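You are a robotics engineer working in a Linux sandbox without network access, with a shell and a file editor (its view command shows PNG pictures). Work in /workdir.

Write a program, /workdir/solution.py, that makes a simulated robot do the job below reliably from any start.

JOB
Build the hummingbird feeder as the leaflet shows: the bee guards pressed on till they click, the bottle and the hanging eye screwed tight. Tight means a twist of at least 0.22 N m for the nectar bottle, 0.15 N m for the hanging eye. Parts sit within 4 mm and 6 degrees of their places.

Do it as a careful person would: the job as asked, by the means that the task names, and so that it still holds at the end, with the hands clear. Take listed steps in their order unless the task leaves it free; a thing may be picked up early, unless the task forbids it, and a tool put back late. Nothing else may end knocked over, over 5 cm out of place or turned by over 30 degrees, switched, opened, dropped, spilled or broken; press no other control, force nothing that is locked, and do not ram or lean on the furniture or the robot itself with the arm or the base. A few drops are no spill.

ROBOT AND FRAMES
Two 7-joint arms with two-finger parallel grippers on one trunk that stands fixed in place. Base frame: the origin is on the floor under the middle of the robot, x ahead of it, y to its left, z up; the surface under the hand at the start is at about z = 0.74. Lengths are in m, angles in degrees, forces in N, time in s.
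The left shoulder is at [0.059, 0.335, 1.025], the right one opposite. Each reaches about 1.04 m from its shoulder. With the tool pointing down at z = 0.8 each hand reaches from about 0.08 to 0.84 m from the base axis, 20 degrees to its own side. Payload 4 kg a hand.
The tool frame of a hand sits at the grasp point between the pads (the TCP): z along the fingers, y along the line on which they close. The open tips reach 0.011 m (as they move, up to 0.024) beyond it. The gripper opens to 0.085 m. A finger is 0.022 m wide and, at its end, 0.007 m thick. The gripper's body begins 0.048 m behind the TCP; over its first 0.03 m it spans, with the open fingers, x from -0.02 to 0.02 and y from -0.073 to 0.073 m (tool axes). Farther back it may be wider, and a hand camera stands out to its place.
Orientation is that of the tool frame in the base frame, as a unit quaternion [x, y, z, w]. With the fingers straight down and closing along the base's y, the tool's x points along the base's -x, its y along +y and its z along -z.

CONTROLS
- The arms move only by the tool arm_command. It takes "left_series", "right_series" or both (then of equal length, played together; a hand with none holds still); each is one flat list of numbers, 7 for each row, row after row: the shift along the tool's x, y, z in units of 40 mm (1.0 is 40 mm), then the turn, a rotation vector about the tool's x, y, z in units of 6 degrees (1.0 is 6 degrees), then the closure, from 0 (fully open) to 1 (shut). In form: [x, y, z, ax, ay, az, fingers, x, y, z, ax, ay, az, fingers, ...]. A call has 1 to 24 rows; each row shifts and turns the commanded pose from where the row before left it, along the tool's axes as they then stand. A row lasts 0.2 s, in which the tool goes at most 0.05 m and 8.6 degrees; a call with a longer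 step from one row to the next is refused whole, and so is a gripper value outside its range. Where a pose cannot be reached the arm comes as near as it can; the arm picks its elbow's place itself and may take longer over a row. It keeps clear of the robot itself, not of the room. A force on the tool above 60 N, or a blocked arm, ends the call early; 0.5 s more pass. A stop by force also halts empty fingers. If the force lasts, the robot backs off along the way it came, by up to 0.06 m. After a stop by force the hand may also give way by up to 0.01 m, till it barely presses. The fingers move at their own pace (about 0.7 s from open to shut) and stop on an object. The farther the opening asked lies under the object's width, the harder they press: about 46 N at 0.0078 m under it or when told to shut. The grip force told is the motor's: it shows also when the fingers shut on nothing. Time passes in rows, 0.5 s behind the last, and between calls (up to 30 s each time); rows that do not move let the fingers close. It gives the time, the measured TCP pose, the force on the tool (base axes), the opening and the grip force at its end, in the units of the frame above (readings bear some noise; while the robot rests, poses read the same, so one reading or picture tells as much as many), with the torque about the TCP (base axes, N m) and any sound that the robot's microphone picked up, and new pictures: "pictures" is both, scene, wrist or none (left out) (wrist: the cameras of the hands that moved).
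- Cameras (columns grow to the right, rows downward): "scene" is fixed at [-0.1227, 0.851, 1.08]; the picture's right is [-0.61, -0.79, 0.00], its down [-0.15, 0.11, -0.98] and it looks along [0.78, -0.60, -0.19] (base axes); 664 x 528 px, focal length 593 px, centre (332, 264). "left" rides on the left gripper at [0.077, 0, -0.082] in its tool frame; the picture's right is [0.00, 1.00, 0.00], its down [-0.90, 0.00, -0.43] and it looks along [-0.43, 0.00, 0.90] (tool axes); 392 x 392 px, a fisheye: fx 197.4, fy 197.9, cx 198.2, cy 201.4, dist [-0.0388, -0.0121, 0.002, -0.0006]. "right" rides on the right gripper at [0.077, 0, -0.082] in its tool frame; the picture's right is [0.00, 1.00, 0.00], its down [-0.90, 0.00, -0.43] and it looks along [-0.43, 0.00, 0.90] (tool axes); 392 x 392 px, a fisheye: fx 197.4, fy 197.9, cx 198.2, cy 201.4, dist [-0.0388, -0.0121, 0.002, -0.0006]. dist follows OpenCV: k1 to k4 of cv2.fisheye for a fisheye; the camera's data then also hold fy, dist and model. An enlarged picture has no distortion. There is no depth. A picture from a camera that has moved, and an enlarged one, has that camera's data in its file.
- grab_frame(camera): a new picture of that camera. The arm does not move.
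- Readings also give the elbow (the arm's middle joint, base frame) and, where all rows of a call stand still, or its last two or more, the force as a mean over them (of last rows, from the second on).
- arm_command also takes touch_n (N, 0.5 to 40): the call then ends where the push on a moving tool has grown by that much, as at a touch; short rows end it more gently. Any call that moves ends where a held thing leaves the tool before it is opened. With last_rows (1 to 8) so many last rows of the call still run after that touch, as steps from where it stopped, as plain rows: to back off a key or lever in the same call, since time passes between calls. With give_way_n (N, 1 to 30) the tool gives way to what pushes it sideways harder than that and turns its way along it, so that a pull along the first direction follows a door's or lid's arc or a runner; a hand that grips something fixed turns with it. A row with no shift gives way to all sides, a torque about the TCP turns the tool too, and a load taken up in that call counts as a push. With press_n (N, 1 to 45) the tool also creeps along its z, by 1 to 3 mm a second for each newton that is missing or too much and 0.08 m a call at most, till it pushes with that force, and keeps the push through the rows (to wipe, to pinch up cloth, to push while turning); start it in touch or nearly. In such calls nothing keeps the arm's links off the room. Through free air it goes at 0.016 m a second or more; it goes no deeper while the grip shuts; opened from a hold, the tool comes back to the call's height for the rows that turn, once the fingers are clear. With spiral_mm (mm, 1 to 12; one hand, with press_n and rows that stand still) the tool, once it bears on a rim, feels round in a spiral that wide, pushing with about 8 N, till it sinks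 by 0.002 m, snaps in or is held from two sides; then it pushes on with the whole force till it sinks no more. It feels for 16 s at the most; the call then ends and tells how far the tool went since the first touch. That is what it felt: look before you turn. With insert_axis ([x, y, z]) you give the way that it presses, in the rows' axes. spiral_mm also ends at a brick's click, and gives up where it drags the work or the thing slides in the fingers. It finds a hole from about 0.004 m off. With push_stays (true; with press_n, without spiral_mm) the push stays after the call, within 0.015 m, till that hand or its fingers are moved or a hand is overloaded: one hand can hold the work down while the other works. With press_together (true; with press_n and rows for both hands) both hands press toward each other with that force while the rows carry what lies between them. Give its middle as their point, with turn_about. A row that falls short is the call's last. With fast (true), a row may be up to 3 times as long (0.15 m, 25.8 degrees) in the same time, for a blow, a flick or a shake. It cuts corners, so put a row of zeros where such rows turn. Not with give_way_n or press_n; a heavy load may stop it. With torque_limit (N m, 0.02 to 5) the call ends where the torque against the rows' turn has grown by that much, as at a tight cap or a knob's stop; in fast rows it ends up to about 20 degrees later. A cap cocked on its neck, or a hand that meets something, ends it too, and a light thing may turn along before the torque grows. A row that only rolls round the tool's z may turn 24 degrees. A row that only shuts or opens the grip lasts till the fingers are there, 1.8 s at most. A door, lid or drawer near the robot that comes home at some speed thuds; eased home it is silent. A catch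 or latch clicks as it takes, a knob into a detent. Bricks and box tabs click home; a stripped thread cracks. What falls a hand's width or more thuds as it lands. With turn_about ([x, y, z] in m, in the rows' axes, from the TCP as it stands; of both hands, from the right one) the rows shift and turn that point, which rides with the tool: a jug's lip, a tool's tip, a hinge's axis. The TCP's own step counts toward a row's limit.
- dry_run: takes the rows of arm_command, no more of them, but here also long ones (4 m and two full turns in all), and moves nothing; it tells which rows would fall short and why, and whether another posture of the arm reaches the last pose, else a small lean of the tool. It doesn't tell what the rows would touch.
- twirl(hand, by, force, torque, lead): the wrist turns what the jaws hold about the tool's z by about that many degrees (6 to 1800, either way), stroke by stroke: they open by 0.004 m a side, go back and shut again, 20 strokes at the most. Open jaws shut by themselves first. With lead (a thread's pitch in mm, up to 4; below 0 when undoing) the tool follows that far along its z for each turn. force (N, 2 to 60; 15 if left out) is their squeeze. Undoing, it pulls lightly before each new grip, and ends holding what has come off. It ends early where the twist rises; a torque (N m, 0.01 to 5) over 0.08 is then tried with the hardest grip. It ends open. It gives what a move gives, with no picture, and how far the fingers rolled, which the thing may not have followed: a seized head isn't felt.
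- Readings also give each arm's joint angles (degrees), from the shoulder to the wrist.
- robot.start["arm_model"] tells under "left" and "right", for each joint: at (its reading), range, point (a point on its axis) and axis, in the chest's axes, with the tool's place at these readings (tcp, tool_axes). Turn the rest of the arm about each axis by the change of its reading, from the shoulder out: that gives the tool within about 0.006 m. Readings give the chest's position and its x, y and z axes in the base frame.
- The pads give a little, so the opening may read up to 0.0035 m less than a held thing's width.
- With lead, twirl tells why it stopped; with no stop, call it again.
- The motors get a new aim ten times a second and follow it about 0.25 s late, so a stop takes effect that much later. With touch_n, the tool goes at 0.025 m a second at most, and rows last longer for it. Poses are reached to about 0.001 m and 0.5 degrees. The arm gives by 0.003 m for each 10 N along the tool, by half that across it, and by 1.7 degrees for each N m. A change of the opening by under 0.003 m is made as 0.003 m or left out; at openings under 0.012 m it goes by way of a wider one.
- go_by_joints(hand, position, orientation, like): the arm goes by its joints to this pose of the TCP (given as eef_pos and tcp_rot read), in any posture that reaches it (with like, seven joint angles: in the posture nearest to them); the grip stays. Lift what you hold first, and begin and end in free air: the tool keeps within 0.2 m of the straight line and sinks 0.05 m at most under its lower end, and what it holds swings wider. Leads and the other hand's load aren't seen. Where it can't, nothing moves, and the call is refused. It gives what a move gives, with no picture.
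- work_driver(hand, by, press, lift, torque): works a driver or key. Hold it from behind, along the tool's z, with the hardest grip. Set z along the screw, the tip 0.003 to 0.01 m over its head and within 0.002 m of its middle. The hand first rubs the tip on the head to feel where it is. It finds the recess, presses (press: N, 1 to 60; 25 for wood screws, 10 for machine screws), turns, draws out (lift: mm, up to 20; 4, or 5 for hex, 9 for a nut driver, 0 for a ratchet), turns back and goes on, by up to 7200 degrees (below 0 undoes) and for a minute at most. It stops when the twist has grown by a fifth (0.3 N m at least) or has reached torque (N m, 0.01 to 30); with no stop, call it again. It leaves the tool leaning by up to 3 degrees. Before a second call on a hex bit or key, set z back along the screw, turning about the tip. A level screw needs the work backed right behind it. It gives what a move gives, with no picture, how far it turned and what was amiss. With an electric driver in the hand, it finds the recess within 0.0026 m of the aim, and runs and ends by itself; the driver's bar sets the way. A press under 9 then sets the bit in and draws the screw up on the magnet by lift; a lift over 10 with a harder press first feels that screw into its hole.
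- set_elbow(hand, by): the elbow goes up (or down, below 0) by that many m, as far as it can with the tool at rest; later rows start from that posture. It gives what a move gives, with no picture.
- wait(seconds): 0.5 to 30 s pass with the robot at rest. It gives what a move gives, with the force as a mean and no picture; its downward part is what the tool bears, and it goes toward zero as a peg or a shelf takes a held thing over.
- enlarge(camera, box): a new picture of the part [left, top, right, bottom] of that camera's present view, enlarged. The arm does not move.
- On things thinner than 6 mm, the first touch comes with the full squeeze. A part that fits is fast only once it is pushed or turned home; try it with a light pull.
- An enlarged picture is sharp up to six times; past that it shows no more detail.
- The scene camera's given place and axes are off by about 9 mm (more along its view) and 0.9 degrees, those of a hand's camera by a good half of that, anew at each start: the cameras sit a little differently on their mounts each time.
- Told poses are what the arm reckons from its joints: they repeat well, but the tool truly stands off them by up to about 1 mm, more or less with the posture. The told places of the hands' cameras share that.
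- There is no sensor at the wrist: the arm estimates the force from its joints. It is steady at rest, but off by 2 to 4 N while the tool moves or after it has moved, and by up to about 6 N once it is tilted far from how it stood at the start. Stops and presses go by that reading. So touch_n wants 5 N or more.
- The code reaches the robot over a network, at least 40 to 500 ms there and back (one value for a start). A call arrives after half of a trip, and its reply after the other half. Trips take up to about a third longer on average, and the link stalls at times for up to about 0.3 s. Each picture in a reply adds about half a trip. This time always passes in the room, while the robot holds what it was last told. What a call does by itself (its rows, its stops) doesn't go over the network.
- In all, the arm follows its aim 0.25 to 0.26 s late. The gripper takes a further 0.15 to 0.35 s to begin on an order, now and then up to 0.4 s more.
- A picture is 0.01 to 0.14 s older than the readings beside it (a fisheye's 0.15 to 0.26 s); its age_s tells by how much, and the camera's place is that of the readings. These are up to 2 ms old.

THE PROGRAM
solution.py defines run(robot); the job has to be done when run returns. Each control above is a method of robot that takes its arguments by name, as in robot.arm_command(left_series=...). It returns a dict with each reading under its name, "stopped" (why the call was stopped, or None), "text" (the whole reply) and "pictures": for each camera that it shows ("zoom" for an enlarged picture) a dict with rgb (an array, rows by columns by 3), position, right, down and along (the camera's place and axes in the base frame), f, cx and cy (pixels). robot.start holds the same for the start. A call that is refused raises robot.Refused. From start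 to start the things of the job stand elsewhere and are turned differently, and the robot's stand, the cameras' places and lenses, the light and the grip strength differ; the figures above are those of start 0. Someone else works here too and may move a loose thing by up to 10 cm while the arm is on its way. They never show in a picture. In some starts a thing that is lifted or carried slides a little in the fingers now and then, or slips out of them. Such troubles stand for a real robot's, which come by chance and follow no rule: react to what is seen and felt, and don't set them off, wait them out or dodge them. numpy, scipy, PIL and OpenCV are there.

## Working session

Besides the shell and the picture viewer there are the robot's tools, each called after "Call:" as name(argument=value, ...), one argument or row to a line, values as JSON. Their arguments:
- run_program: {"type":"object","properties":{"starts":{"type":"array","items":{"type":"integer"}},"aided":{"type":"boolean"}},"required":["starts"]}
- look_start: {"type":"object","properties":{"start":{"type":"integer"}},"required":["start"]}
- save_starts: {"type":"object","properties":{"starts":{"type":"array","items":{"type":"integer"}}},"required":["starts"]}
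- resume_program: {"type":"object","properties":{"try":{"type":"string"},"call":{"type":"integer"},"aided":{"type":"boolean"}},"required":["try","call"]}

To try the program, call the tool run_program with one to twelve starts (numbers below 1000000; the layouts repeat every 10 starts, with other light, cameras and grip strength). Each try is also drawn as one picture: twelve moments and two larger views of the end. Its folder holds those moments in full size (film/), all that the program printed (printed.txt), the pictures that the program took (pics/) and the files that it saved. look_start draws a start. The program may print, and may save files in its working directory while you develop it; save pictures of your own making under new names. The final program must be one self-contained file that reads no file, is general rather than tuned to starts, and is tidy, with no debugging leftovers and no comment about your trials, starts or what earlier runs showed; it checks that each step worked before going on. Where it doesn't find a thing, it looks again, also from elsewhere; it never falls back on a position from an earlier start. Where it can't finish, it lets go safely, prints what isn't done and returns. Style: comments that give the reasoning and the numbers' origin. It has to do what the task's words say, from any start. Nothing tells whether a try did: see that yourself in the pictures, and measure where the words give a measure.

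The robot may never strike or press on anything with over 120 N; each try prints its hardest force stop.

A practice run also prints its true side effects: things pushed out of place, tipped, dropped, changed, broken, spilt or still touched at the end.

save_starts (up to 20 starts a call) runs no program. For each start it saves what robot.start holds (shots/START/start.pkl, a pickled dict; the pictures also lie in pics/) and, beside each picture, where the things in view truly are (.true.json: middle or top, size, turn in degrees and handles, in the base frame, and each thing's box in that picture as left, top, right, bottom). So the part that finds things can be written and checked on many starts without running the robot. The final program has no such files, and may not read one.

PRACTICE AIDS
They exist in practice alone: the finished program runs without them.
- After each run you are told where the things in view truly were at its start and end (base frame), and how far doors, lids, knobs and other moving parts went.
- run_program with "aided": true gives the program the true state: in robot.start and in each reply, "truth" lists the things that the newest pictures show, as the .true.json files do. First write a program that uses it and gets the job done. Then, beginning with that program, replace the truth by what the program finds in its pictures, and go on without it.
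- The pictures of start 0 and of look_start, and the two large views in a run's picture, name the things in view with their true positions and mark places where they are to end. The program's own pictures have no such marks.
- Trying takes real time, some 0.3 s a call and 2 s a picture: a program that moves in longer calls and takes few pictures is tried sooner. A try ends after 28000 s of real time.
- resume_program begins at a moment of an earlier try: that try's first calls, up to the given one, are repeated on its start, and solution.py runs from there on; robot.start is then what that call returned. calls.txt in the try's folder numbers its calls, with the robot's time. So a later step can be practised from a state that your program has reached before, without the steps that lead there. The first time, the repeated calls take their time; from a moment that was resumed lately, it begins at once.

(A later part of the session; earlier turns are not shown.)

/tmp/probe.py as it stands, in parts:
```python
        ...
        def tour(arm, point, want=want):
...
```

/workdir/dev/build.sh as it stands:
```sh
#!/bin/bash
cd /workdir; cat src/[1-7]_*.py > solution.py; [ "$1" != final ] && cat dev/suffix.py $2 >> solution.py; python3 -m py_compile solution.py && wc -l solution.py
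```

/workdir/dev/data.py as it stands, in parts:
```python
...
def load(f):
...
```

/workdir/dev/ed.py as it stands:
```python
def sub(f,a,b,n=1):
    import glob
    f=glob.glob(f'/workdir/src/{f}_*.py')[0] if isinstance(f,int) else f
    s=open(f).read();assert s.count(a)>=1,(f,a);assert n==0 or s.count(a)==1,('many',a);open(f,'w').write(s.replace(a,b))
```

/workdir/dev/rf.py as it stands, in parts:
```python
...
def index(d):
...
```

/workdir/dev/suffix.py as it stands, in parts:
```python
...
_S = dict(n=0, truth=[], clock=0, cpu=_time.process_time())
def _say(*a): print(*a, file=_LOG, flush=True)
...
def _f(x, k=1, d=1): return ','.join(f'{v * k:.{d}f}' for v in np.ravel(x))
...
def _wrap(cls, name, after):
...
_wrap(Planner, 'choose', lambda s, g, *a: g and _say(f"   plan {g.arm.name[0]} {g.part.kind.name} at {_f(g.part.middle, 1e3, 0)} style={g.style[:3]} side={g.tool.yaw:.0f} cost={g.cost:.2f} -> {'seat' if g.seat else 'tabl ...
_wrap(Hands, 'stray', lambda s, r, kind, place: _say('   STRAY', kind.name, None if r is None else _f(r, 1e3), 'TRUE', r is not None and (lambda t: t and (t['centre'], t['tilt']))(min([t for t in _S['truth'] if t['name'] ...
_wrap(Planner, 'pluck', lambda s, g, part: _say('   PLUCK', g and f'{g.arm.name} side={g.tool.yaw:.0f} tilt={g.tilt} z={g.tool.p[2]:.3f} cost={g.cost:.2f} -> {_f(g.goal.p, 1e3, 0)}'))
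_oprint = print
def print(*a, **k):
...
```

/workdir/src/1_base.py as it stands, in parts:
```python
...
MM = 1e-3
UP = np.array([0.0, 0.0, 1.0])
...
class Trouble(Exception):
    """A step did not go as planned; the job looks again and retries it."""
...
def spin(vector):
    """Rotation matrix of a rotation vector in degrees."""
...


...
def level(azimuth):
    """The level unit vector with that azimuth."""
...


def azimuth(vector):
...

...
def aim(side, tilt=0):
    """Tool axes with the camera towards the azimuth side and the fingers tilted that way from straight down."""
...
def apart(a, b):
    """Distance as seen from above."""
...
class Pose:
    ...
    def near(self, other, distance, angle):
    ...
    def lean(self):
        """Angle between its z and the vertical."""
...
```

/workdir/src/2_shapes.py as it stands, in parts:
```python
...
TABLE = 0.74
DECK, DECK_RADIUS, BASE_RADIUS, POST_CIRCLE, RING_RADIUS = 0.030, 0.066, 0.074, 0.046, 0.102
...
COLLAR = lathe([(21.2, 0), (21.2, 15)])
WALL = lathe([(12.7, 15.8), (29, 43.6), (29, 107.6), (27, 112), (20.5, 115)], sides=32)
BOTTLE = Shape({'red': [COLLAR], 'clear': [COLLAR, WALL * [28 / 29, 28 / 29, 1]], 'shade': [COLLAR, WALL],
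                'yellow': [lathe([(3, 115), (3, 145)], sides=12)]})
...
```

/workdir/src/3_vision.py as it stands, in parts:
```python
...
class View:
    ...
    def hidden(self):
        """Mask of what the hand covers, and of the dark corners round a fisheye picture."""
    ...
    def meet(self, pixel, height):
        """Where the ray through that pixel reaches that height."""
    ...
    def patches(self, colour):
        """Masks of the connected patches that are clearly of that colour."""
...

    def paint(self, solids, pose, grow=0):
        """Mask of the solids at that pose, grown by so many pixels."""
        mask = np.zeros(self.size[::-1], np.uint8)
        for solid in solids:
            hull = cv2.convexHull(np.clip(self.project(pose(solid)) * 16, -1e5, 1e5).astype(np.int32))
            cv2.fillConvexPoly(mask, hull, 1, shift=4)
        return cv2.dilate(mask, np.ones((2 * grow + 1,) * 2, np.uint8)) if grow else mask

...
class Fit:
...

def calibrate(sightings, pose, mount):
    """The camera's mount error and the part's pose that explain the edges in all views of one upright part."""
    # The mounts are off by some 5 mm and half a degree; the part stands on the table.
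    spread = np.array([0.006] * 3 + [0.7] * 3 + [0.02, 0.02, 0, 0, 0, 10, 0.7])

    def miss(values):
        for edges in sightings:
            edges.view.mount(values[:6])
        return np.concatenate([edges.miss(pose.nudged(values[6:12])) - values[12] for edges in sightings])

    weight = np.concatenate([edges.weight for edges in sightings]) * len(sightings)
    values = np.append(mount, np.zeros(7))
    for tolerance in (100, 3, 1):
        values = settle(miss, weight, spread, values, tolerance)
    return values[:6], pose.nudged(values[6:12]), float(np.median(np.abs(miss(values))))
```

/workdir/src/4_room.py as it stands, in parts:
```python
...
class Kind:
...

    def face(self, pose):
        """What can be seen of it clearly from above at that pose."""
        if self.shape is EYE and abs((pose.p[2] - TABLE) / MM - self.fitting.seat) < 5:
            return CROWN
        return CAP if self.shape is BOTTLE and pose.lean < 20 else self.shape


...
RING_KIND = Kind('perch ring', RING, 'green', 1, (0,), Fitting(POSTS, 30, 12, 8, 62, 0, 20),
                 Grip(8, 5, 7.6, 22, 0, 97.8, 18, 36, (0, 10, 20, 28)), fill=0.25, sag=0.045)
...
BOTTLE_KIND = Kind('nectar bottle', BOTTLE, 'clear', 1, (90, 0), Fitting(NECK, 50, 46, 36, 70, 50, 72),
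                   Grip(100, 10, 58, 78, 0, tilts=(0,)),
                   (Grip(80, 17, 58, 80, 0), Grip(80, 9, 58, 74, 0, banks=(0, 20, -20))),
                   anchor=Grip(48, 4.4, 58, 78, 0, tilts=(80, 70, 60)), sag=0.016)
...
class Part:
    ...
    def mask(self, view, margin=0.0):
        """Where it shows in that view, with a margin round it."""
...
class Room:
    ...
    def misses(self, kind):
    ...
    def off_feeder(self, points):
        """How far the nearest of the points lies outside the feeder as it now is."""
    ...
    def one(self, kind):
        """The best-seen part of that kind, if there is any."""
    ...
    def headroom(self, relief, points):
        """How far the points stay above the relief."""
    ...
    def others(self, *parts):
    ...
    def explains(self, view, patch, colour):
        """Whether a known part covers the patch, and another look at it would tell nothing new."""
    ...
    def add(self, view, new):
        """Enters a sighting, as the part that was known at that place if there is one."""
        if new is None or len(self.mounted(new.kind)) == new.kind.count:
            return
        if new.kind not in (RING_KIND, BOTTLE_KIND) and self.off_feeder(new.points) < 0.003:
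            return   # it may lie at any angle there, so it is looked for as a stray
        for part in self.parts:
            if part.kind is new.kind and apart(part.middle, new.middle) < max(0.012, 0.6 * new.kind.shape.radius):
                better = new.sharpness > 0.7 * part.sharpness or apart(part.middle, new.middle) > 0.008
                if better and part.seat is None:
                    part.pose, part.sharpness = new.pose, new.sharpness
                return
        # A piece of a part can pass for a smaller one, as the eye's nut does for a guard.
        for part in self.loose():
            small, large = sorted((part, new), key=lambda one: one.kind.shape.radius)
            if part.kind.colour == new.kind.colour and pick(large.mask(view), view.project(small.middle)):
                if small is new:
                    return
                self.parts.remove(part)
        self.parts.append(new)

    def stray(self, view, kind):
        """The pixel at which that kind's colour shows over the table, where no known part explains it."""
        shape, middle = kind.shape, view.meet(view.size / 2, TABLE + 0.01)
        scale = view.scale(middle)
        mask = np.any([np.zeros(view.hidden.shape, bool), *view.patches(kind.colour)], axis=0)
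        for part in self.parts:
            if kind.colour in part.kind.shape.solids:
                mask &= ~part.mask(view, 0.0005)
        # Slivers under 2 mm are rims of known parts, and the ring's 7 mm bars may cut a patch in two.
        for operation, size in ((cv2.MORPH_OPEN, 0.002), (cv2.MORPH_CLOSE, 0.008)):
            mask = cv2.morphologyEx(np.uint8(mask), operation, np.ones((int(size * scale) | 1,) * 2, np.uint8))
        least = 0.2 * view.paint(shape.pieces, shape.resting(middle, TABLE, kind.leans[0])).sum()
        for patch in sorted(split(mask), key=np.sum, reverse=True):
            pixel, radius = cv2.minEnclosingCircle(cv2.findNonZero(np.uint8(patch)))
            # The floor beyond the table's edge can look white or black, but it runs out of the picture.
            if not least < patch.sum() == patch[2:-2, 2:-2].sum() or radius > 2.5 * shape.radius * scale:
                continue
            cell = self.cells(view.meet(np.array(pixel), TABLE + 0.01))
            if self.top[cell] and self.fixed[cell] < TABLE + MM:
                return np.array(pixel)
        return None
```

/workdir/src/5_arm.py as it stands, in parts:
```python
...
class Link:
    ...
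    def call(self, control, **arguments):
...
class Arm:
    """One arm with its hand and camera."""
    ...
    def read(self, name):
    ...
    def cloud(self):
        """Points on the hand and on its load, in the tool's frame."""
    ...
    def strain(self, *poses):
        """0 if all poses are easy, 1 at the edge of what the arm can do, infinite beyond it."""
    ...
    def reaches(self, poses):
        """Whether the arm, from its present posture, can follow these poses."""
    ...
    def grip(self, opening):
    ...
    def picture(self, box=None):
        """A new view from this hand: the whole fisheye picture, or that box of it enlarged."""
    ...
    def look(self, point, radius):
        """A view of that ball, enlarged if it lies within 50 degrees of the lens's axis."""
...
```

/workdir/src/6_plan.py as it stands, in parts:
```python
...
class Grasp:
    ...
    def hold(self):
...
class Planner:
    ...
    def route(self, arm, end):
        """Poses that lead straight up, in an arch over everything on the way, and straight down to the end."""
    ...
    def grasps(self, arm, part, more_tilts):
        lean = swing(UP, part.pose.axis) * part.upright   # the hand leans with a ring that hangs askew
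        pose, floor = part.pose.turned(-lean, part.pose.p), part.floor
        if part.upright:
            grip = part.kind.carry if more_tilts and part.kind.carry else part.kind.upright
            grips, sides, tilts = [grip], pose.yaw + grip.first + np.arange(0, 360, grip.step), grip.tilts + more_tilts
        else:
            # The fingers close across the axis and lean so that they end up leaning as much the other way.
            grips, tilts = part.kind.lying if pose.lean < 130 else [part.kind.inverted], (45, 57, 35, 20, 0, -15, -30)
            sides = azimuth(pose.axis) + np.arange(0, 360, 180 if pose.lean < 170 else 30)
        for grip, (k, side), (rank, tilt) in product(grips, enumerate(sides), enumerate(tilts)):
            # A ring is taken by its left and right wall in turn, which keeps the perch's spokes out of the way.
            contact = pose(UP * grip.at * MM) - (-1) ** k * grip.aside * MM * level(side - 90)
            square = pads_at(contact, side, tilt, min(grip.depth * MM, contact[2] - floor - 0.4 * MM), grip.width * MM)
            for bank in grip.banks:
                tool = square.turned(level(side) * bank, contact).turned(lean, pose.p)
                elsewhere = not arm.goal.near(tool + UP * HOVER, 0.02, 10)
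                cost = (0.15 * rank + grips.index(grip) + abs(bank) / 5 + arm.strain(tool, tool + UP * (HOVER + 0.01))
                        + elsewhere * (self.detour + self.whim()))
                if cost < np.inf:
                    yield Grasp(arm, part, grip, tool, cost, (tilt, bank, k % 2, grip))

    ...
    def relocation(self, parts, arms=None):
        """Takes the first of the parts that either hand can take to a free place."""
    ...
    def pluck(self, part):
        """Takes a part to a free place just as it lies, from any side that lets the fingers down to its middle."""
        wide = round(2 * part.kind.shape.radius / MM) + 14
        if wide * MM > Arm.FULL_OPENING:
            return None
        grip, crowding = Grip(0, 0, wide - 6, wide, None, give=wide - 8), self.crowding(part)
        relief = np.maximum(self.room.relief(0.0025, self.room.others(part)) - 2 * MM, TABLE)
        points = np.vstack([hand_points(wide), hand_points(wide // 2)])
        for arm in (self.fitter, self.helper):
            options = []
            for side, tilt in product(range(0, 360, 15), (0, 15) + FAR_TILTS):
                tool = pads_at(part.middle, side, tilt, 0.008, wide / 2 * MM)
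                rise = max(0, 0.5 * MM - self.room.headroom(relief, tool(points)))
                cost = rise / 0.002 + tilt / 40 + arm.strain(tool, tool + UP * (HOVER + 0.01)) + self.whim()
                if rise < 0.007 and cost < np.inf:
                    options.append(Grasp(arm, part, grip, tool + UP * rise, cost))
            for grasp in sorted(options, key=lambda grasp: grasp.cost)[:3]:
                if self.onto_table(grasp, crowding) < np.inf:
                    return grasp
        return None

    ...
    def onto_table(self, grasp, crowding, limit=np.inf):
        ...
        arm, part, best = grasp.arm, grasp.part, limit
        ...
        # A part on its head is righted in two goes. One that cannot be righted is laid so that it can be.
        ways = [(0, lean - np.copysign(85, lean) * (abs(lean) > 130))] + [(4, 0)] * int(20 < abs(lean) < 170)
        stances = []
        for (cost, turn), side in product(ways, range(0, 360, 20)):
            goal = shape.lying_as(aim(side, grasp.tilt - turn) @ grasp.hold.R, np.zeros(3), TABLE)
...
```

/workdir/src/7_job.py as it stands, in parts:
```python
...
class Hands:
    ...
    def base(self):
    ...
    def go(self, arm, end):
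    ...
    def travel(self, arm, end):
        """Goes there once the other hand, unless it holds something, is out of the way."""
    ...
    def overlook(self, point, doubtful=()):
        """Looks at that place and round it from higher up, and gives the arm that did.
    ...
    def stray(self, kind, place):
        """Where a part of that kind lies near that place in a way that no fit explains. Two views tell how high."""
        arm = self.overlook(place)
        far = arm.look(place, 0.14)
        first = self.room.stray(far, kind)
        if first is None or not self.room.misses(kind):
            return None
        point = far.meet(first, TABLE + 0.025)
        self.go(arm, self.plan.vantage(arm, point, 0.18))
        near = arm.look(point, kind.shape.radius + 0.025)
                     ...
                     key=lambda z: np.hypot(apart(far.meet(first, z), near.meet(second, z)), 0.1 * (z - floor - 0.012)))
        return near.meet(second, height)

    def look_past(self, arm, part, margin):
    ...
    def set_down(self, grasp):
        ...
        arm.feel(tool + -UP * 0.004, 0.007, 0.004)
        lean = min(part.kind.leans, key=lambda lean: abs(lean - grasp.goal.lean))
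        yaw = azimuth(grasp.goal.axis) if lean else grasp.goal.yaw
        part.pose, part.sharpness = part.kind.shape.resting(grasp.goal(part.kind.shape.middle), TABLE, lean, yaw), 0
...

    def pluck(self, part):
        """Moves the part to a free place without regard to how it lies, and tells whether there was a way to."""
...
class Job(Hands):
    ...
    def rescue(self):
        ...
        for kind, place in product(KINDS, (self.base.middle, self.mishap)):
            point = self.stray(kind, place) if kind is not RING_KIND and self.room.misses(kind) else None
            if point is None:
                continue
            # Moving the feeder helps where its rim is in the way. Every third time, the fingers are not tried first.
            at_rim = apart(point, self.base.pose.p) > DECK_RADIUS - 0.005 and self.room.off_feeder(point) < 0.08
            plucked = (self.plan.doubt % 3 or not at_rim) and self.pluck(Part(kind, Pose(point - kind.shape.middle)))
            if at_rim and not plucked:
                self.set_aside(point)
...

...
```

View /tmp/b.png

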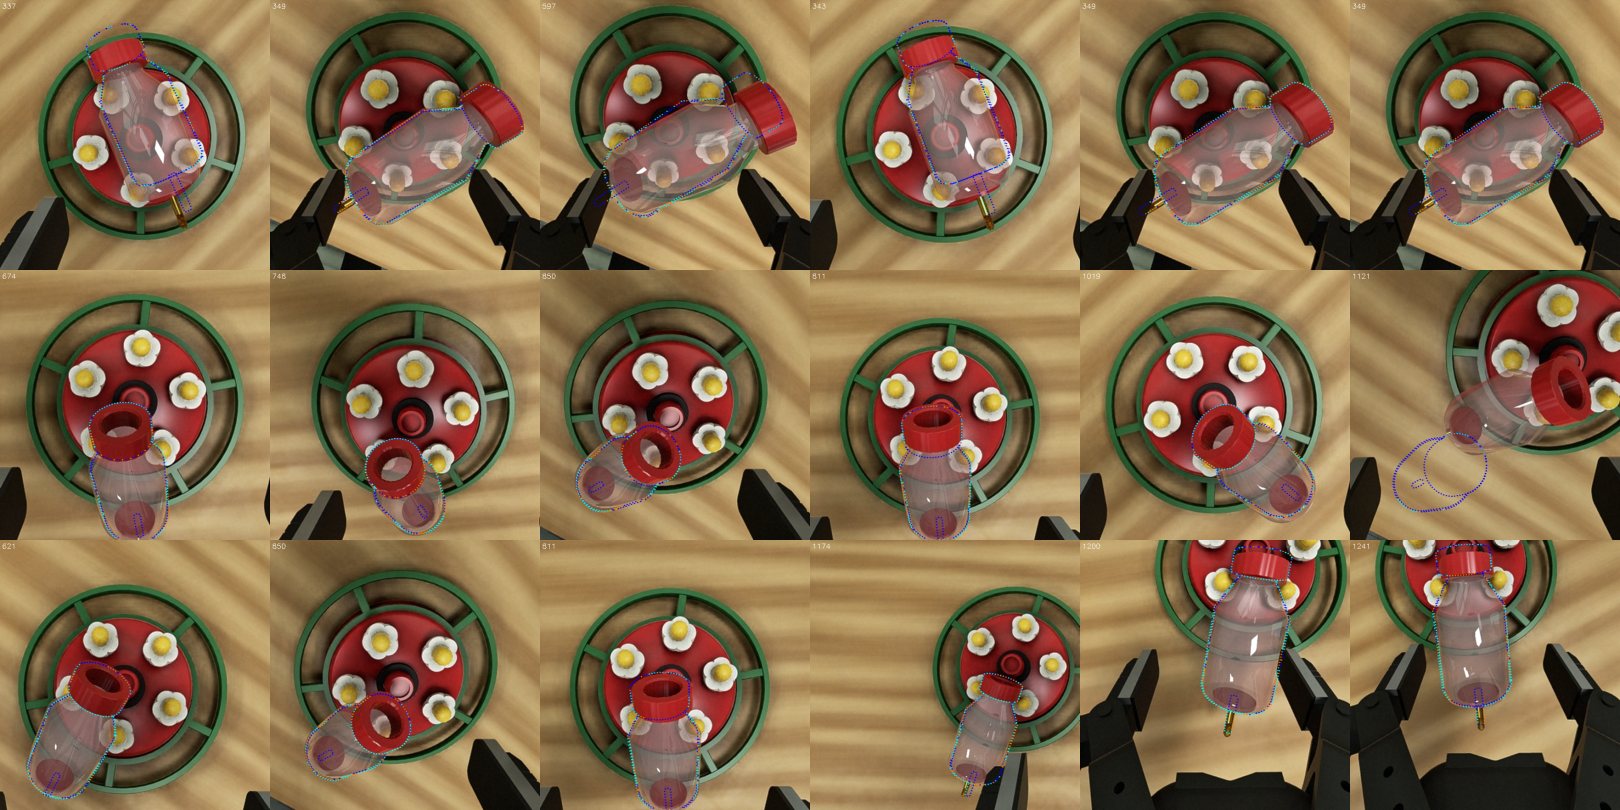

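```bash
cd /workdir/dev; cat > /tmp/e2.py <<'EOF'
from ed import sub
sub(3, '''    def paint(self, solids, pose, grow=0):''', '''    def area(self, colour):
        """All those patches in one mask."""
        return np.any([np.zeros(self.hidden.shape, bool), *self.patches(colour)], axis=0)

    def paint(self, solids, pose, grow=0):''')
sub(4, '''        mask = np.any([np.zeros(view.hidden.shape, bool), *view.patches(kind.colour)], axis=0)
''', '''        mask = view.area(kind.colour)
''')
sub(3, '''def calibrate(sightings, pose, mount):''', '''def fit_fallen(views, point):
    """Fits the bottle near that point at any lean. Its edges are faint over the feeder, so this goes by areas."""
    merits = []
    for view in views:
        scale = view.scale(point)
        # Petals and bars behind the clear wall leave gaps of up to 12 mm in its colour.
        disc = cv2.getStructuringElement(cv2.MORPH_ELLIPSE, (int(0.012 * scale) | 1,) * 2)
        masks = (cv2.morphologyEx(np.uint8(view.area('clear')), cv2.MORPH_CLOSE, disc), view.area('red'))
        merits.append([np.where(mask, 1, -1) * (view.hidden == 0) / scale ** 2 for mask in masks])

    def covered(middle):
        """For each pixel that it covers with its middle at that pose: its area, negative if it has the wrong colour."""
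        pose, areas = middle @ Pose(-BOTTLE.middle), []
        for view, (clear, red) in zip(views, merits):
            wall, collar = (view.paint([solid], pose) > 0 for solid in (WALL, COLLAR))
            areas += [clear[wall & ~collar], red[collar & ~wall], np.maximum(clear[wall & collar], red[wall & collar])]
        return np.concatenate(areas)

    def score(middle):
        return covered(middle).sum()

    def climb(middle):
        for size in (16, 8, 4, 2):   # mm and degrees
            steps, last = np.vstack([np.eye(6), -np.eye(6)]) * size * [MM, MM, MM, 1, 1, 1], None
            while middle is not last:
                middle, last = max([middle, *map(middle.nudged, steps)], key=score), middle
        return middle

    starts = [Pose(point, spin(level(side) * lean)) for side, lean in product(range(0, 360, 30), (50, 90, 130))]
    best = max(map(climb, sorted(starts, key=score)[-10:]), key=score)
    return Fit(best @ Pose(-BOTTLE.middle), float(np.mean(covered(best) > 0)))


def calibrate(sightings, pose, mount):''')
sub(4, '''        if new.kind not in (RING_KIND, BOTTLE_KIND) and self.off_feeder(new.points) < 0.003:
            return   # it may lie at any angle there, so it is looked for as a stray
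''', '''        # The round bottle can overhang the feeder's rim and still lie flat, so only the axis of its wall counts.
        points = new.pose(np.outer([0.045, 0.105], UP)) if new.kind is BOTTLE_KIND else new.points
        if new.kind is not RING_KIND and self.off_feeder(points) < 0.003:
            return   # it may lie at any angle there, so it is looked for as a stray
''')
sub(6, '''            grips, tilts = part.kind.lying if pose.lean < 130 else [part.kind.inverted], (45, 57, 35, 20, 0, -15, -30)
''', '''            grips = [part.kind.inverted] if pose.lean > 130 and part.kind.inverted else part.kind.lying
            tilts = (45, 57, 35, 20, 0, -15, -30)
''')
sub(6, '''        if wide * MM > Arm.FULL_OPENING:
            return None
''', '''        if wide * MM > Arm.FULL_OPENING:   # a long part has to be taken across its axis
            return None if part.upright else self.relocation([part])
''')
sub(6, '''        ways = [(0, lean - np.copysign(85, lean) * (abs(lean) > 130))] + [(4, 0)] * int(20 < abs(lean) < 170)
''', '''        ways = [(0, lean - np.copysign(85, lean) * (abs(lean) > 130))]
        ways += [(4, lean - np.copysign(part.kind.settled(abs(lean)), lean))] * int(20 < abs(lean) < 170)
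''')
sub(4, '''    def face(self, pose):
''', '''    def settled(self, lean):
        """The lean at which it comes to rest from that one."""
        return min(self.leans, key=lambda rest: abs(rest - lean))

    def face(self, pose):
''')
sub(7, '''        lean = min(part.kind.leans, key=lambda lean: abs(lean - grasp.goal.lean))
''', '''        lean = part.kind.settled(grasp.goal.lean)
''')
sub(7, '''        """Where a part of that kind lies near that place in a way that no fit explains. Two views tell how high."""
        arm = self.overlook(place)
        far = arm.look(place, 0.14)
        first = self.room.stray(far, kind)
        if first is None or not self.room.misses(kind):
            return None
        point = far.meet(first, TABLE + 0.025)
''', '''        """A part of that kind that lies near that place in a way that no fit explains. Two views tell how high."""
        arm = self.overlook(place)
        far = arm.look(place, 0.18 if kind is BOTTLE_KIND else 0.14)
        first = self.room.stray(far, kind)
        if first is None or not self.room.misses(kind):
            return None
        if kind is BOTTLE_KIND:
            return self.fallen_bottle(arm, far, far.meet(first, TABLE + 0.055))
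        point = far.meet(first, TABLE + 0.025)
''')
sub(7, '''        return near.meet(second, height)
''', '''        return Part(kind, Pose(near.meet(second, height) - kind.shape.middle))

    def fallen_bottle(self, arm, above, point):
        """The bottle near that point, however it lies, measured from above and from two sides; or None."""
        views = [above]
        for pose in (self.plan.tour(arm, point) or [])[::3]:
            self.go(arm, pose)
            views.append(arm.look(point, 0.1))
        found = fit_fallen(views, point)
        if found.support < 0.75:
            return None
        self.room.parts.append(Part(BOTTLE_KIND, found.pose))
        return self.room.parts[-1]
''')
sub(7, '''            point = self.stray(kind, place) if kind is not RING_KIND and self.room.misses(kind) else None
            if point is None:
                continue
''', '''            part = self.stray(kind, place) if kind is not RING_KIND and self.room.misses(kind) else None
            if part is None:
                continue
''')
sub(7, '''            at_rim = apart(point, self.base.pose.p) > DECK_RADIUS - 0.005 and self.room.off_feeder(point) < 0.08
            plucked = (self.plan.doubt % 3 or not at_rim) and self.pluck(Part(kind, Pose(point - kind.shape.middle)))
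''', '''            point = part.middle
            at_rim = (kind is not BOTTLE_KIND and apart(point, self.base.pose.p) > DECK_RADIUS - 0.005
                      and self.room.off_feeder(point) < 0.08)
            plucked = (self.plan.doubt % 3 or not at_rim) and self.pluck(part)
''')
EOF
PYTHONPATH=. python3 /tmp/e2.py; cd ..
python3 - <<'EOF'
s=open('/workdir/dev/suffix.py').read()
old=s[s.index("_wrap(Hands, 'stray'"):s.index("_wrap(Planner, 'pluck'")]
new='''_wrap(Hands, 'stray', lambda s, r, kind, place: _say('   STRAY', kind.name, None if r is None else f'{_f(r.middle, 1e3)} lean={r.pose.lean:.0f} az={azimuth(r.pose.axis):.0f} floor={(r.floor - TABLE) * 1e3:.0f}', 'TRUE', r is not None and (lambda t: t and (t['centre'], t['tilt'], t['yaw']))(min([t for t in _S['truth'] if t['name'].endswith(kind.name)] or [None], key=lambda t: t and np.linalg.norm(t['centre'] - r.middle)))))
_offall = fit_fallen
def fit_fallen(views, point):
    f = _offall(views, point)
    _say(f"   FALLEN s={f.support:.2f} views={[v.picture.get('n') for v in views]}")
    _pickle.dump(dict(point=point, pose=(f.pose.p, f.pose.R), truth=_S['truth'], views=[dict(n=v.picture.get('n'), tool=(v.tool.p, v.tool.R), opening=v.opening, eye=v.eye, axes=v.axes, gains=v.gains_, hidden=None) for v in views]), open(f"fallen_{_S['n']}.pkl", 'wb'))
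    return f
'''
open('/workdir/dev/suffix.py','w').write(s.replace(old,new))
EOF
grep -n "def Resume\|resume\|state_" dev/*.py | head; ls dev; python3 - <<'EOF'
import json,glob
f=sorted(glob.glob('/workdir/shots/*/pics/*.true.json'))[0]
j=json.load(open(f)); print(type(j)); print([t for t in (j if isinstance(j,list) else list(j.values())[0]) if 'bottle' in t['name']])
EOF
```

```text
dev/mkres.py:9:    f=[f for f in sorted(glob.glob(f'/workdir/runs/{run}_start{start}/state_*.pkl')) if int(f.split('state_')[1][:4])>=int(n)][0]
dev/mkres.py:10:    n=int(f.split('state_')[1][:4])
dev/mkres.py:16:def _resume(robot):
dev/mkres.py:41:        body(_resume(robot))
dev/st.py:6:    f=glob.glob(f'/workdir/runs/{run}_start{start}/state_{n:04d}_*.pkl')[0];S=pickle.load(open(f,'rb'))
dev/suffix.py:98:        _pickle.dump(_state(self), open(f"state_{_S['n']:04d}_{name}.pkl", 'wb'))
b_gas.py
b_res.py
b_res2.py
b_tq.py
b_unw.py
build.sh
calmock.py
chaos.py
chaos2.py
core0.py
cover.py
data.py
ed.py
exp1.py
exp2.py
exp3.py
exp4.py
exp5.py
exp6.py
exp7.py
explib.py
explib2.py
explib3.py
fk.py
gas.py
lg.py
lg.sh
lg2.py
mk.sh
mkres.py
mock.py
mounts2.pkl
mounts3.pkl
mq.sh
ms.sh
probe1.py
probe2.py
rf.py
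ringyaw.py
shapefit.py
slips.py
st.py
stats.py
suffix.py
t_bias.py
t_bot.py
t_cal.py
t_cal2.py
t_det.py
t_det2.py
t_fl.py
t_map.py
t_neck.py
t_plan.py
t_post.py
t_post2.py
t_ring.py
t_sh.py
t_sh2.py
t_state.py
t_yaw.py
tight.py
tight2.py
tr.sh
vt.py
yaws.py
<class 'dict'>Traceback (most recent call last):
  File "<stdin>", line 3, in <module>
TypeError: 'float' object is not iterable
```

```bash
cd /workdir; cat dev/mkres.py; cat dev/chaos2.py | head -50; sed -n '/^class Link/,/^class Arm/p' src/5_arm.py; sed -n '/def glide/,/def viewpoint/p' src/5_arm.py; ls runs | tail -45 | tr '\n' ' '; ls runs/032_start160 | grep fit_bottle
```

```text
"""mkres.py body.py run:start:n ... : solution.py that restores the saved state (first at or after call n) that matches and runs body(job)."""
import sys,glob,base64,zlib,subprocess,re
import pickle,numpy as np
body=sys.argv[1]
AM={h:{k:np.array(v).tolist() for k,v in m.items()} for h,m in pickle.load(open(sorted(glob.glob('/workdir/shots/*/start.pkl'))[0],'rb'))['arm_model'].items() if h in ('left','right')}
blobs=[]
for a in sys.argv[2:]:
    run,start,n=a.split(':')
    f=[f for f in sorted(glob.glob(f'/workdir/runs/{run}_start{start}/state_*.pkl')) if int(f.split('state_')[1][:4])>=int(n)][0]
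    n=int(f.split('state_')[1][:4])
    clock=float(re.search(rf'after call {n} at (\d+) s',open(f'/workdir/runs/{run}_start{start}/log.txt').read()).group(1))
    blobs.append((clock,base64.b64encode(zlib.compress(open(f,'rb').read())).decode()))
    print(f'try {run}_start{start} call {n} clock {clock}')
open('/tmp/extra.py','w').write(f'''
import base64 as _b64, zlib as _zl
def _resume(robot):
    class Proxy:
        def __getattr__(s, k): return getattr(robot, k)
    px = Proxy(); px.start = dict(robot.wait(seconds=0.5)); px.start['arm_model'] = {AM!r}
    ALL = [(c, _pickle.loads(_zl.decompress(_b64.b64decode(b)))) for c, b in {blobs!r}]
    S = min(ALL, key=lambda e: sum(np.linalg.norm(e[1]['arms'][h][2][0] - px.start[h + '_eef_pos']) for h in ('left', 'right')) + 1e-5 * abs(e[0] - px.start['clock']))[1]
    px.start['pictures'] = {{n: robot.grab_frame(camera=n)['pictures'][n] for n in ('left', 'right')}}
    j = Job(px); R = j.room; K = {{k.name: k for k in KINDS}}; P = lambda x: None if x is None else Pose(*x)
    R.parts = [Part(K[n], P(p), sh, P(se), w, d) for n, p, sh, se, w, d in S['parts']]
    sh = R.wood.shape
    R.wood, R.paper = (np.unpackbits(S[k])[:sh[0] * sh[1]].reshape(sh) > 0 for k in ('wood', 'paper'))
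    class V:
        smooth = np.zeros((4, 4, 3))
        def project(s, p): return np.zeros(p.shape[:-1] + (2,))
        def sees(s, p): return np.zeros(p.shape[:-1], bool)
        def tint(s, c): return np.zeros((4, 4))
    R.chart(V())
    for a in (j.left, j.right): a.mount, a.asked, a.goal = S['arms'][a.name][0], S['arms'][a.name][1], P(S['arms'][a.name][2])
    for a in (j.left, j.right): a.gains = (list(S['arms'][a.name]) + [np.ones(3)])[3]
    j.plan.doubt, j.plan.home = S.get('doubt', 1), S.get('home')
    _S['n'] = 3
    return j
{open(body).read()}
def run(robot):
    try:
        body(_resume(robot))
    except Exception:
        _say(_tb.format_exc()); raise
    finally:
        _REC.flush()
''')
subprocess.run(['/workdir/dev/build.sh','x','/tmp/extra.py'])

# ---- dev only: drops the ring and the bottle at chosen distances from the feeder, and stops early
import zlib as _z
_CH = dict(rng=None, count={})
_WHERE = {'perch ring': [(0.08, 0.16), (0.02, 0.08)], 'nectar bottle': [(0.11, 0.17), (0.085, 0.13)]}
_ogo = Hands.go
def _go(self, arm, end):
    if _CH['rng'] is None:
        _CH['rng'] = np.random.default_rng(_z.crc32(self.link.robot.start['pictures']['left']['rgb'].tobytes()))
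    rng, part = _CH['rng'], arm.load
    if part and part.seat is None and 'line_up' in _chain() and part.kind.name in _WHERE:
        name = part.kind.name; n = _CH['count'].get(name, 0)
        way = self.plan.route(arm, end) if n < len(_WHERE[name]) and apart(arm.goal.p, end.p) > 0.05 else None
        if way and arm.reaches(way):
            _CH['count'][name] = n + 1
            rows = arm.rows(way, 0.016 if 'bottle' in name else 0.048); r = rng.uniform(*_WHERE[name][n])
            pose, k = arm.goal, len(rows) - 1
            for i, row in enumerate(rows):
                pose = pose @ Pose(row[:3], spin(row[3:]))
                if i > 1 and apart(pose(arm.hold.p), self.base.pose.p) < r:
                    k = max(2, i - 2); break
            units = [0.04] * 3 + [6] * 3
            shut, wide = 1 - arm.asked / arm.FULL_OPENING, max(0, 1 - (arm.opening + 0.012) / arm.FULL_OPENING)
            rows = rows[:k + 3] + [np.zeros(6)] * 2
            flat = [[round(float(x), 6) for x in (*(row / units), shut if i < k else wide)] for i, row in enumerate(rows)]
            cut = max(0, len(flat) - 24)
            for some in filter(None, (flat[:cut], flat[cut:])):
                self.link.call('arm_command', **{f'{arm.name}_series': sum(some, [])})
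            for row in rows: arm.goal = arm.goal @ Pose(row[:3], spin(row[3:]))
            arm.asked = (1 - wide) * arm.FULL_OPENING
            self.link.call('wait', seconds=1.5)
            self.link.call('grab_frame', camera='scene')
            T = [t for t in _S['truth'] if t['name'].endswith(name)]
            raise Trouble(f"CHAOS {k}/{len(rows)} " + '; '.join(f"{t['centre']} tilt {t['tilt']} r={apart(t['centre'], self.base.pose.p):.3f}" for t in T))
    return _ogo(self, arm, end)
_go.__name__ = 'go'
Hands.go = _go
Job.PATIENCE = 8
class _Stop(Exception): pass
def _stop(self, part): raise _Stop
def fit_flower(self): return self.fit_bottle()
Job.fit_flower, Job.run_down = fit_flower, _stop
_orun2 = run
def run(robot):
    try: _orun2(robot)
    except _Stop: print('STOP: bottle is on')
class Link:
    """Passes calls to the robot and keeps its latest readings and the sounds heard."""

    def __init__(self, robot):
        self.robot, self.readings, self.sounds = robot, robot.start, ''

    def call(self, control, **arguments):
        try:
            reply = getattr(self.robot, control)(**arguments)
        except self.robot.Refused as refusal:
            raise Trouble(f'{control} was refused: {refusal}') from None
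        if 'clock' in reply:
            self.readings = reply
        self.sounds += ''.join(line for line in reply['text'].splitlines() if line.startswith('heard'))
        return reply


class Arm:
    def glide(self, *poses, step=0.048):
        """Moves through free air. The next move makes up for the error that friction leaves in this one."""
        self.play(self.rows(poses, step) + [np.zeros(6)])
        arrived = self.goal.near(self.pose, 0.008, 4)
        if not arrived:
            self.relax()
        self.goal = self.pose
        if not arrived:
            raise Trouble(f'the {self.name} hand was held up')

    def feel(self, end, slack, step=0.0049):
        """Goes to the pose until it touches something, and tells whether it came within the slack of it.

        The force estimate is off by up to 4 N on the move, so a touch that comes too early is tried twice.
        """
        line = end.p - self.goal.p
        for _ in range(2):
            self.play(self.rows([end], step), touch_n=6)
            if (end.p - self.pose.p) @ line < slack * np.linalg.norm(line):
                return True
        return False

    def push(self, shift):
        """Shifts the commanded pose; against something firm the arm gives, by about 1 mm for 1.4 N."""
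        self.play(self.rows([self.goal + shift]))

    def relax(self):
        """Takes all force off the tool, so that it does not jump when the fingers open."""
        self.play(self.rows([self.pose]))

    def roll(self, by, advance, rate=23):
        """Turns about the tool's z, by so much a row at the most, and advances along it meanwhile."""
        count = int(abs(by) / rate) + 1
        self.play([np.array([0, 0, advance, 0, 0, by]) / count] * count)

    def grip(self, opening):
        self.asked = opening
        self.play([np.zeros(6)])

    def pinch(self):
        """Shuts the fingers step by step until they press on something. Under 12 mm they make no small steps."""
        while self.asked > 0 and self.read('finger_force') < 15:
            self.grip(self.asked - 0.004 if self.asked > 0.016 else 0)

    def jump(self, pose):
        """Goes to the pose by the joints, into the posture with the elbow up.

        A forearm that has rolled over comes back in stages, as the hand swings out by 0.27 m on the way.
        """
        wrist, j5, j6, j7 = self.posture(pose)
        final = [-self.side * self.heading(wrist), 15, 0, 95, self.side * j5, j6, self.side * j7]
        stages = np.linspace(self.read('joint angles'), final, 5)[1:-1] if abs(self.roll_over) > 60 else []
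        for stop, angles in [(self.tool_at(angles), angles) for angles in stages] + [(pose, final)]:
            stop += UP * max(0, pose.p[2] - stop.p[2])
            reply = self.link.call('go_by_joints', hand=self.name, position=stop.p.tolist(),
                                   orientation=Rotation.from_matrix(stop.R).as_quat().tolist(),
                                   like=[float(x) for x in angles])
            self.goal = self.pose if reply['stopped'] else stop
            if reply['stopped']:
                raise Trouble(reply['stopped'])

    def tool_at(self, angles):
        """The tool's pose at these joint angles."""
        model = {name: np.array(value) for name, value in self.link.robot.start['arm_model'][self.name].items()}
        pose = Pose(model['tcp'], model['tool_axes'].T)
        for k in reversed(range(7)):
            pose = pose.turned(model['axis'][k] * (angles[k] - model['at'][k]), model['point'][k])
        return pose + self.shoulder * UP   # the chest stands upright, level with the shoulders

    def viewpoint(self, point, side, tilt, distance):
029_start150 029_start151 029_start152 029_start153 029_start154 029_start155 029_start156 029_start157 029_start158 029_start159 030_start155 031_start155 032_start160 032_start161 032_start162 032_start163 032_start164 032_start165 032_start166 032_start167 032_start168 032_start169 033_start170 033_start171 033_start172 033_start173 033_start174 033_start175 033_start176 033_start177 033_start178 033_start179 034_start3 034_start5 034_start8 035_start180 035_start181 035_start182 035_start183 035_start184 035_start185 035_start186 035_start187 035_start188 035_start189 state_0378_fit_bottle.pkl
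```

```bash
cd /workdir; cat > dev/chaos3.py <<'EOF'

# ---- dev only: drops the bottle on the feeder several times
import zlib as _z
_CH = dict(rng=None, count=0)
_NDROP = 4
_oline = Job.line_up
def _line(self, grasp):
    arm, part = grasp.arm, grasp.part
    if _CH['rng'] is None:
        _CH['rng'] = np.random.default_rng(_z.crc32(self.link.robot.start['pictures']['left']['rgb'].tobytes()))
    rng = _CH['rng']
    if part.kind is BOTTLE_KIND and _CH['count'] < _NDROP:
        _CH['count'] += 1
        relief = self.room.relief(0.01, self.room.others(part))
        for _ in range(500):
            R = aim(rng.uniform(0, 360), rng.uniform(55, 88))
            mid = self.base.pose.p + level(rng.uniform(0, 360)) * rng.uniform(0, 0.075) + UP * 0.05
            tool = Pose(mid - R @ arm.hold(BOTTLE.middle), R)
            tool = tool + UP * (0.008 - self.room.headroom(relief, tool(arm.cloud())))
            if arm.strain(tool, tool + UP * 0.06) < 0.95 and arm.reaches(self.plan.route(arm, tool)):
                break
        self.travel(arm, tool)
        arm.grip(0.08)
        self.link.call('wait', seconds=2)
        self.link.call('grab_frame', camera='scene')
        T = [t for t in _S['truth'] if t['name'].endswith('bottle')]
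        raise Trouble('CHAOS ' + '; '.join(f"{t['centre']} tilt {t['tilt']} r={apart(t['centre'], self.base.pose.p):.3f}" for t in T))
    return _oline(self, grasp)
_line.__name__ = 'line_up'
Job.line_up = _line
_obuild = Job.recover
def recover(self):
    if 'CHAOS' in str(_sys.exc_info()[1]): self.plan.doubt = 1
    return _obuild(self)
Job.recover = recover
Job.PATIENCE = 8
class _Stop(Exception): pass
def _stop(self, part): raise _Stop
Job.run_down = _stop
_orun2 = run
def run(robot):
    try: _orun2(robot)
    except _Stop: print('STOP: bottle is on')
EOF
dev/build.sh x dev/chaos3.py
```

```text
2558 solution.py
```

Call:
run_program(
  starts=[190,191,192,195],
  aided=true,
)

```text
start 190: the program ran to its end; ended at 892 s after 614 calls; force stops 0; side effects: hf bottle is still touched; picture: runs/036_start190/film.png
truly, at the start (base frame, m): feeder base middle [0.72, 0.257, 0.767], turned 91.0 degrees; perch ring middle [0.74, 0.492, 0.747], turned -136.0 degrees; gasket middle [0.534, 0.274, 0.743], turned 100.0 degrees; feeder flower middle [0.585, 0.01, 0.747], turned 26.0 degrees; feeder flower middle [0.715, -0.046, 0.747], turned 58.0 degrees; feeder flower middle [0.66, -0.252, 0.747], turned 138.0 degrees; feeder flower middle [0.551, -0.096, 0.747], turned 89.0 degrees; feeder flower middle [0.691, -0.178, 0.747], turned -15.0 degrees; ant moat middle [0.706, 0.077, 0.75], turned -106.0 degrees; bee guard middle [0.521, -0.144, 0.747], turned -50.0 degrees; bee guard middle [0.511, 0.224, 0.747], turned 60.0 degrees; bee guard middle [0.817, -0.052, 0.747], turned 140.0 degrees; bee guard middle [0.763, -0.11, 0.747], turned 180.0 degrees; bee guard middle [0.497, 0.055, 0.747], turned -147.0 degrees; nectar bottle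 middle [0.58, 0.196, 0.769], turned -86.0 degrees; hanging eye middle [0.636, -0.055, 0.748], turned -54.0 degrees
truly, at the end (base frame, m): feeder base middle [0.702, 0.258, 0.767], turned 92.0 degrees; perch ring middle [0.704, 0.257, 0.755], turned -124.0 degrees; gasket middle [0.703, 0.258, 0.773], turned 155.0 degrees; feeder flower middle [0.715, 0.302, 0.777], turned 91.0 degrees; feeder flower middle [0.667, 0.23, 0.777], turned 92.0 degrees; feeder flower middle [0.748, 0.26, 0.777], turned 165.0 degrees; feeder flower middle [0.718, 0.215, 0.777], turned 93.0 degrees; feeder flower middle [0.664, 0.284, 0.777], turned 20.0 degrees; ant moat middle [0.706, 0.077, 0.75], turned -106.0 degrees; bee guard middle [0.748, 0.26, 0.792], turned -47.0 degrees; bee guard middle [0.666, 0.23, 0.792], turned 62.0 degrees; bee guard middle [0.718, 0.215, 0.792], turned 145.0 degrees; bee guard middle [0.664, 0.284, 0.792], turned -162.0 degrees; bee guard middle [0.715, 0.302, 0.792], turned -145.0 degrees; nectar bottle middle [0.702, 0.258, 0.854], turned 3.0 degrees; hanging eye middle [0.636, -0.055, 0.748], turned -54.0 degrees
nectar bottle: CHAOS [0.703, 0.267, 0.819] tilt 90 r=0.009
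nectar bottle: CHAOS [0.725, 0.273, 0.818] tilt 88 r=0.025
nectar bottle: CHAOS [0.742, 0.233, 0.817] tilt 54 r=0.044
nectar bottle: CHAOS [0.686, 0.265, 0.819] tilt 89 r=0.024
STOP: bottle is on

start 191: the program ran to its end; ended at 1011 s after 1171 calls; force stops 0; side effects: none; picture: runs/036_start191/film.png
truly, at the start (base frame, m): feeder base middle [0.626, 0.237, 0.767], turned -2.0 degrees; perch ring middle [0.686, 0.498, 0.747], turned 41.0 degrees; gasket middle [0.59, 0.118, 0.743], turned -75.0 degrees; feeder flower middle [0.703, 0.107, 0.747], turned -171.0 degrees; feeder flower middle [0.547, -0.004, 0.747], turned -20.0 degrees; feeder flower middle [0.615, -0.274, 0.747], turned 170.0 degrees; feeder flower middle [0.709, -0.27, 0.747], turned -161.0 degrees; feeder flower middle [0.563, -0.123, 0.747], turned 166.0 degrees; ant moat middle [0.703, -0.202, 0.75], turned -178.0 degrees; bee guard middle [0.641, -0.226, 0.747], turned -74.0 degrees; bee guard middle [0.723, -0.077, 0.747], turned 175.0 degrees; bee guard middle [0.813, 0.177, 0.747], turned -59.0 degrees; bee guard middle [0.716, -0.138, 0.747], turned 88.0 degrees; bee guard middle [0.761, -0.083, 0.747], turned -113.0 degrees; nectar bottle middle [0.843, 0.015, 0.769], turned -118.0 degrees; hanging eye middle [0.611, 0.003, 0.748], turned 84.0 degrees
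truly, at the end (base frame, m): feeder base middle [0.632, 0.235, 0.767], turned -2.0 degrees; perch ring middle [0.632, 0.236, 0.755], turned -2.0 degrees; gasket middle [0.632, 0.236, 0.773], turned -82.0 degrees; feeder flower middle [0.675, 0.22, 0.777], turned -145.0 degrees; feeder flower middle [0.607, 0.274, 0.777], turned -74.0 degrees; feeder flower middle [0.66, 0.272, 0.777], turned 142.0 degrees; feeder flower middle [0.588, 0.223, 0.777], turned -146.0 degrees; ant moat middle [0.703, -0.202, 0.75], turned -178.0 degrees; bee guard middle [0.66, 0.272, 0.792], turned 156.0 degrees; bee guard middle [0.675, 0.22, 0.792], turned -79.0 degrees; bee guard middle [0.606, 0.274, 0.792], turned 98.0 degrees; bee guard middle [0.588, 0.223, 0.792], turned -134.0 degrees; nectar bottle middle [0.637, 0.221, 0.819], turned 44.0 degrees; hanging eye middle [0.611, 0.003, 0.748], turned 84.0 degrees
perch ring: the fingers missed the gasket
nectar bottle: CHAOS [0.637, 0.221, 0.819] tilt 89 r=0.015
nectar bottle: no nectar bottle is to be seen
nectar bottle: no nectar bottle is to be seen
nectar bottle: no nectar bottle is to be seen
nectar bottle: no nectar bottle is to be seen
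nectar bottle: no nectar bottle is to be seen
nectar bottle: no nectar bottle is to be seen
nectar bottle: no nectar bottle is to be seen
Not done: nectar bottle, ant moat, hanging eye

start 192: the program ran to its end; ended at 876 s after 627 calls; force stops 0; side effects: hf bottle is still touched; picture: runs/036_start192/film.png
truly, at the start (base frame, m): feeder base middle [0.749, 0.257, 0.767], turned 78.0 degrees; perch ring middle [0.663, 0.594, 0.747], turned -72.0 degrees; gasket middle [0.531, 0.283, 0.743], turned 111.0 degrees; feeder flower middle [0.618, -0.018, 0.747], turned -31.0 degrees; feeder flower middle [0.668, 0.135, 0.747], turned -19.0 degrees; feeder flower middle [0.54, -0.031, 0.747], turned -40.0 degrees; feeder flower middle [0.892, 0.005, 0.747], turned -42.0 degrees; feeder flower middle [0.672, -0.077, 0.747], turned 163.0 degrees; ant moat middle [0.73, -0.224, 0.75], turned -21.0 degrees; bee guard middle [0.503, 0.147, 0.747], turned 48.0 degrees; bee guard middle [0.541, 0.144, 0.747], turned -100.0 degrees; bee guard middle [0.726, -0.067, 0.747], turned -117.0 degrees; bee guard middle [0.792, 0.054, 0.747], turned 92.0 degrees; bee guard middle [0.583, -0.212, 0.747], turned -7.0 degrees; nectar bottle middle [0.607, 0.267, 0.769], turned -86.0 degrees; hanging eye middle [0.637, -0.259, 0.748], turned 25.0 degrees
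truly, at the end (base frame, m): feeder base middle [0.701, 0.26, 0.767], turned 79.0 degrees; perch ring middle [0.701, 0.262, 0.755], turned -65.0 degrees; gasket middle [0.701, 0.26, 0.773], turned 160.0 degrees; feeder flower middle [0.67, 0.294, 0.777], turned 7.0 degrees; feeder flower middle [0.724, 0.3, 0.777], turned -137.0 degrees; feeder flower middle [0.659, 0.241, 0.777], turned 6.0 degrees; feeder flower middle [0.706, 0.215, 0.777], turned -137.0 degrees; feeder flower middle [0.746, 0.251, 0.777], turned -137.0 degrees; ant moat middle [0.73, -0.224, 0.75], turned -21.0 degrees; bee guard middle [0.706, 0.214, 0.792], turned 36.0 degrees; bee guard middle [0.746, 0.251, 0.792], turned -118.0 degrees; bee guard middle [0.724, 0.3, 0.793], turned -127.0 degrees; bee guard middle [0.67, 0.294, 0.793], turned 80.0 degrees; bee guard middle [0.659, 0.241, 0.792], turned 28.0 degrees; nectar bottle middle [0.701, 0.259, 0.855], turned -169.0 degrees; hanging eye middle [0.637, -0.259, 0.748], turned 25.0 degrees
flower: it has slid in the fingers
nectar bottle: CHAOS [0.676, 0.276, 0.824] tilt 86 r=0.029
nectar bottle: CHAOS [0.685, 0.276, 0.82] tilt 102 r=0.022
nectar bottle: CHAOS [0.708, 0.28, 0.82] tilt 84 r=0.017
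nectar bottle: stopped in row 5 (left hand): the held thing left the tool; the commanded pose is now the measured one
nectar bottle: CHAOS [0.724, 0.237, 0.818] tilt 88 r=0.032
STOP: bottle is on

start 195: the program ran to its end; ended at 1058 s after 1192 calls; force stops 0; side effects: none; picture: runs/036_start195/film.png
truly, at the start (base frame, m): feeder base middle [0.686, 0.282, 0.767], turned -66.0 degrees; perch ring middle [0.702, 0.535, 0.747], turned -28.0 degrees; gasket middle [0.533, 0.35, 0.743], turned -172.0 degrees; feeder flower middle [0.537, 0.188, 0.747], turned -174.0 degrees; feeder flower middle [0.505, 0.281, 0.747], turned 6.0 degrees; feeder flower middle [0.57, -0.253, 0.747], turned -72.0 degrees; feeder flower middle [0.684, -0.283, 0.747], turned -26.0 degrees; feeder flower middle [0.574, 0.073, 0.747], turned -89.0 degrees; ant moat middle [0.543, -0.153, 0.75], turned 108.0 degrees; bee guard middle [0.798, 0.122, 0.747], turned 131.0 degrees; bee guard middle [0.601, -0.093, 0.747], turned 39.0 degrees; bee guard middle [0.674, -0.014, 0.747], turned 41.0 degrees; bee guard middle [0.725, -0.126, 0.747], turned 147.0 degrees; bee guard middle [0.508, -0.299, 0.747], turned -51.0 degrees; nectar bottle middle [0.693, 0.093, 0.769], turned -33.0 degrees; hanging eye middle [0.831, -0.112, 0.748], turned 10.0 degrees
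truly, at the end (base frame, m): feeder base middle [0.699, 0.277, 0.767], turned -65.0 degrees; perch ring middle [0.698, 0.279, 0.755], turned -66.0 degrees; gasket middle [0.698, 0.277, 0.773], turned -170.0 degrees; feeder flower middle [0.721, 0.317, 0.777], turned -137.0 degrees; feeder flower middle [0.668, 0.31, 0.777], turned 6.0 degrees; feeder flower middle [0.743, 0.269, 0.777], turned -65.0 degrees; feeder flower middle [0.704, 0.231, 0.777], turned 79.0 degrees; feeder flower middle [0.657, 0.257, 0.777], turned -65.0 degrees; ant moat middle [0.543, -0.153, 0.75], turned 108.0 degrees; bee guard middle [0.704, 0.232, 0.792], turned 164.0 degrees; bee guard middle [0.721, 0.317, 0.792], turned 28.0 degrees; bee guard middle [0.744, 0.268, 0.792], turned 31.0 degrees; bee guard middle [0.667, 0.311, 0.792], turned -178.0 degrees; bee guard middle [0.657, 0.258, 0.792], turned 12.0 degrees; nectar bottle middle [0.719, 0.28, 0.819], turned 134.0 degrees; hanging eye middle [0.831, -0.112, 0.748], turned 10.0 degrees
nectar bottle: CHAOS [0.683, 0.251, 0.818] tilt 92 r=0.027
nectar bottle: CHAOS [0.719, 0.28, 0.819] tilt 91 r=0.023
nectar bottle: no nectar bottle is to be seen
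nectar bottle: no nectar bottle is to be seen
nectar bottle: no nectar bottle is to be seen
nectar bottle: no nectar bottle is to be seen
nectar bottle: no nectar bottle is to be seen
nectar bottle: no nectar bottle is to be seen
nectar bottle: no nectar bottle is to be seen
Not done: nectar bottle, ant moat, hanging eye
```

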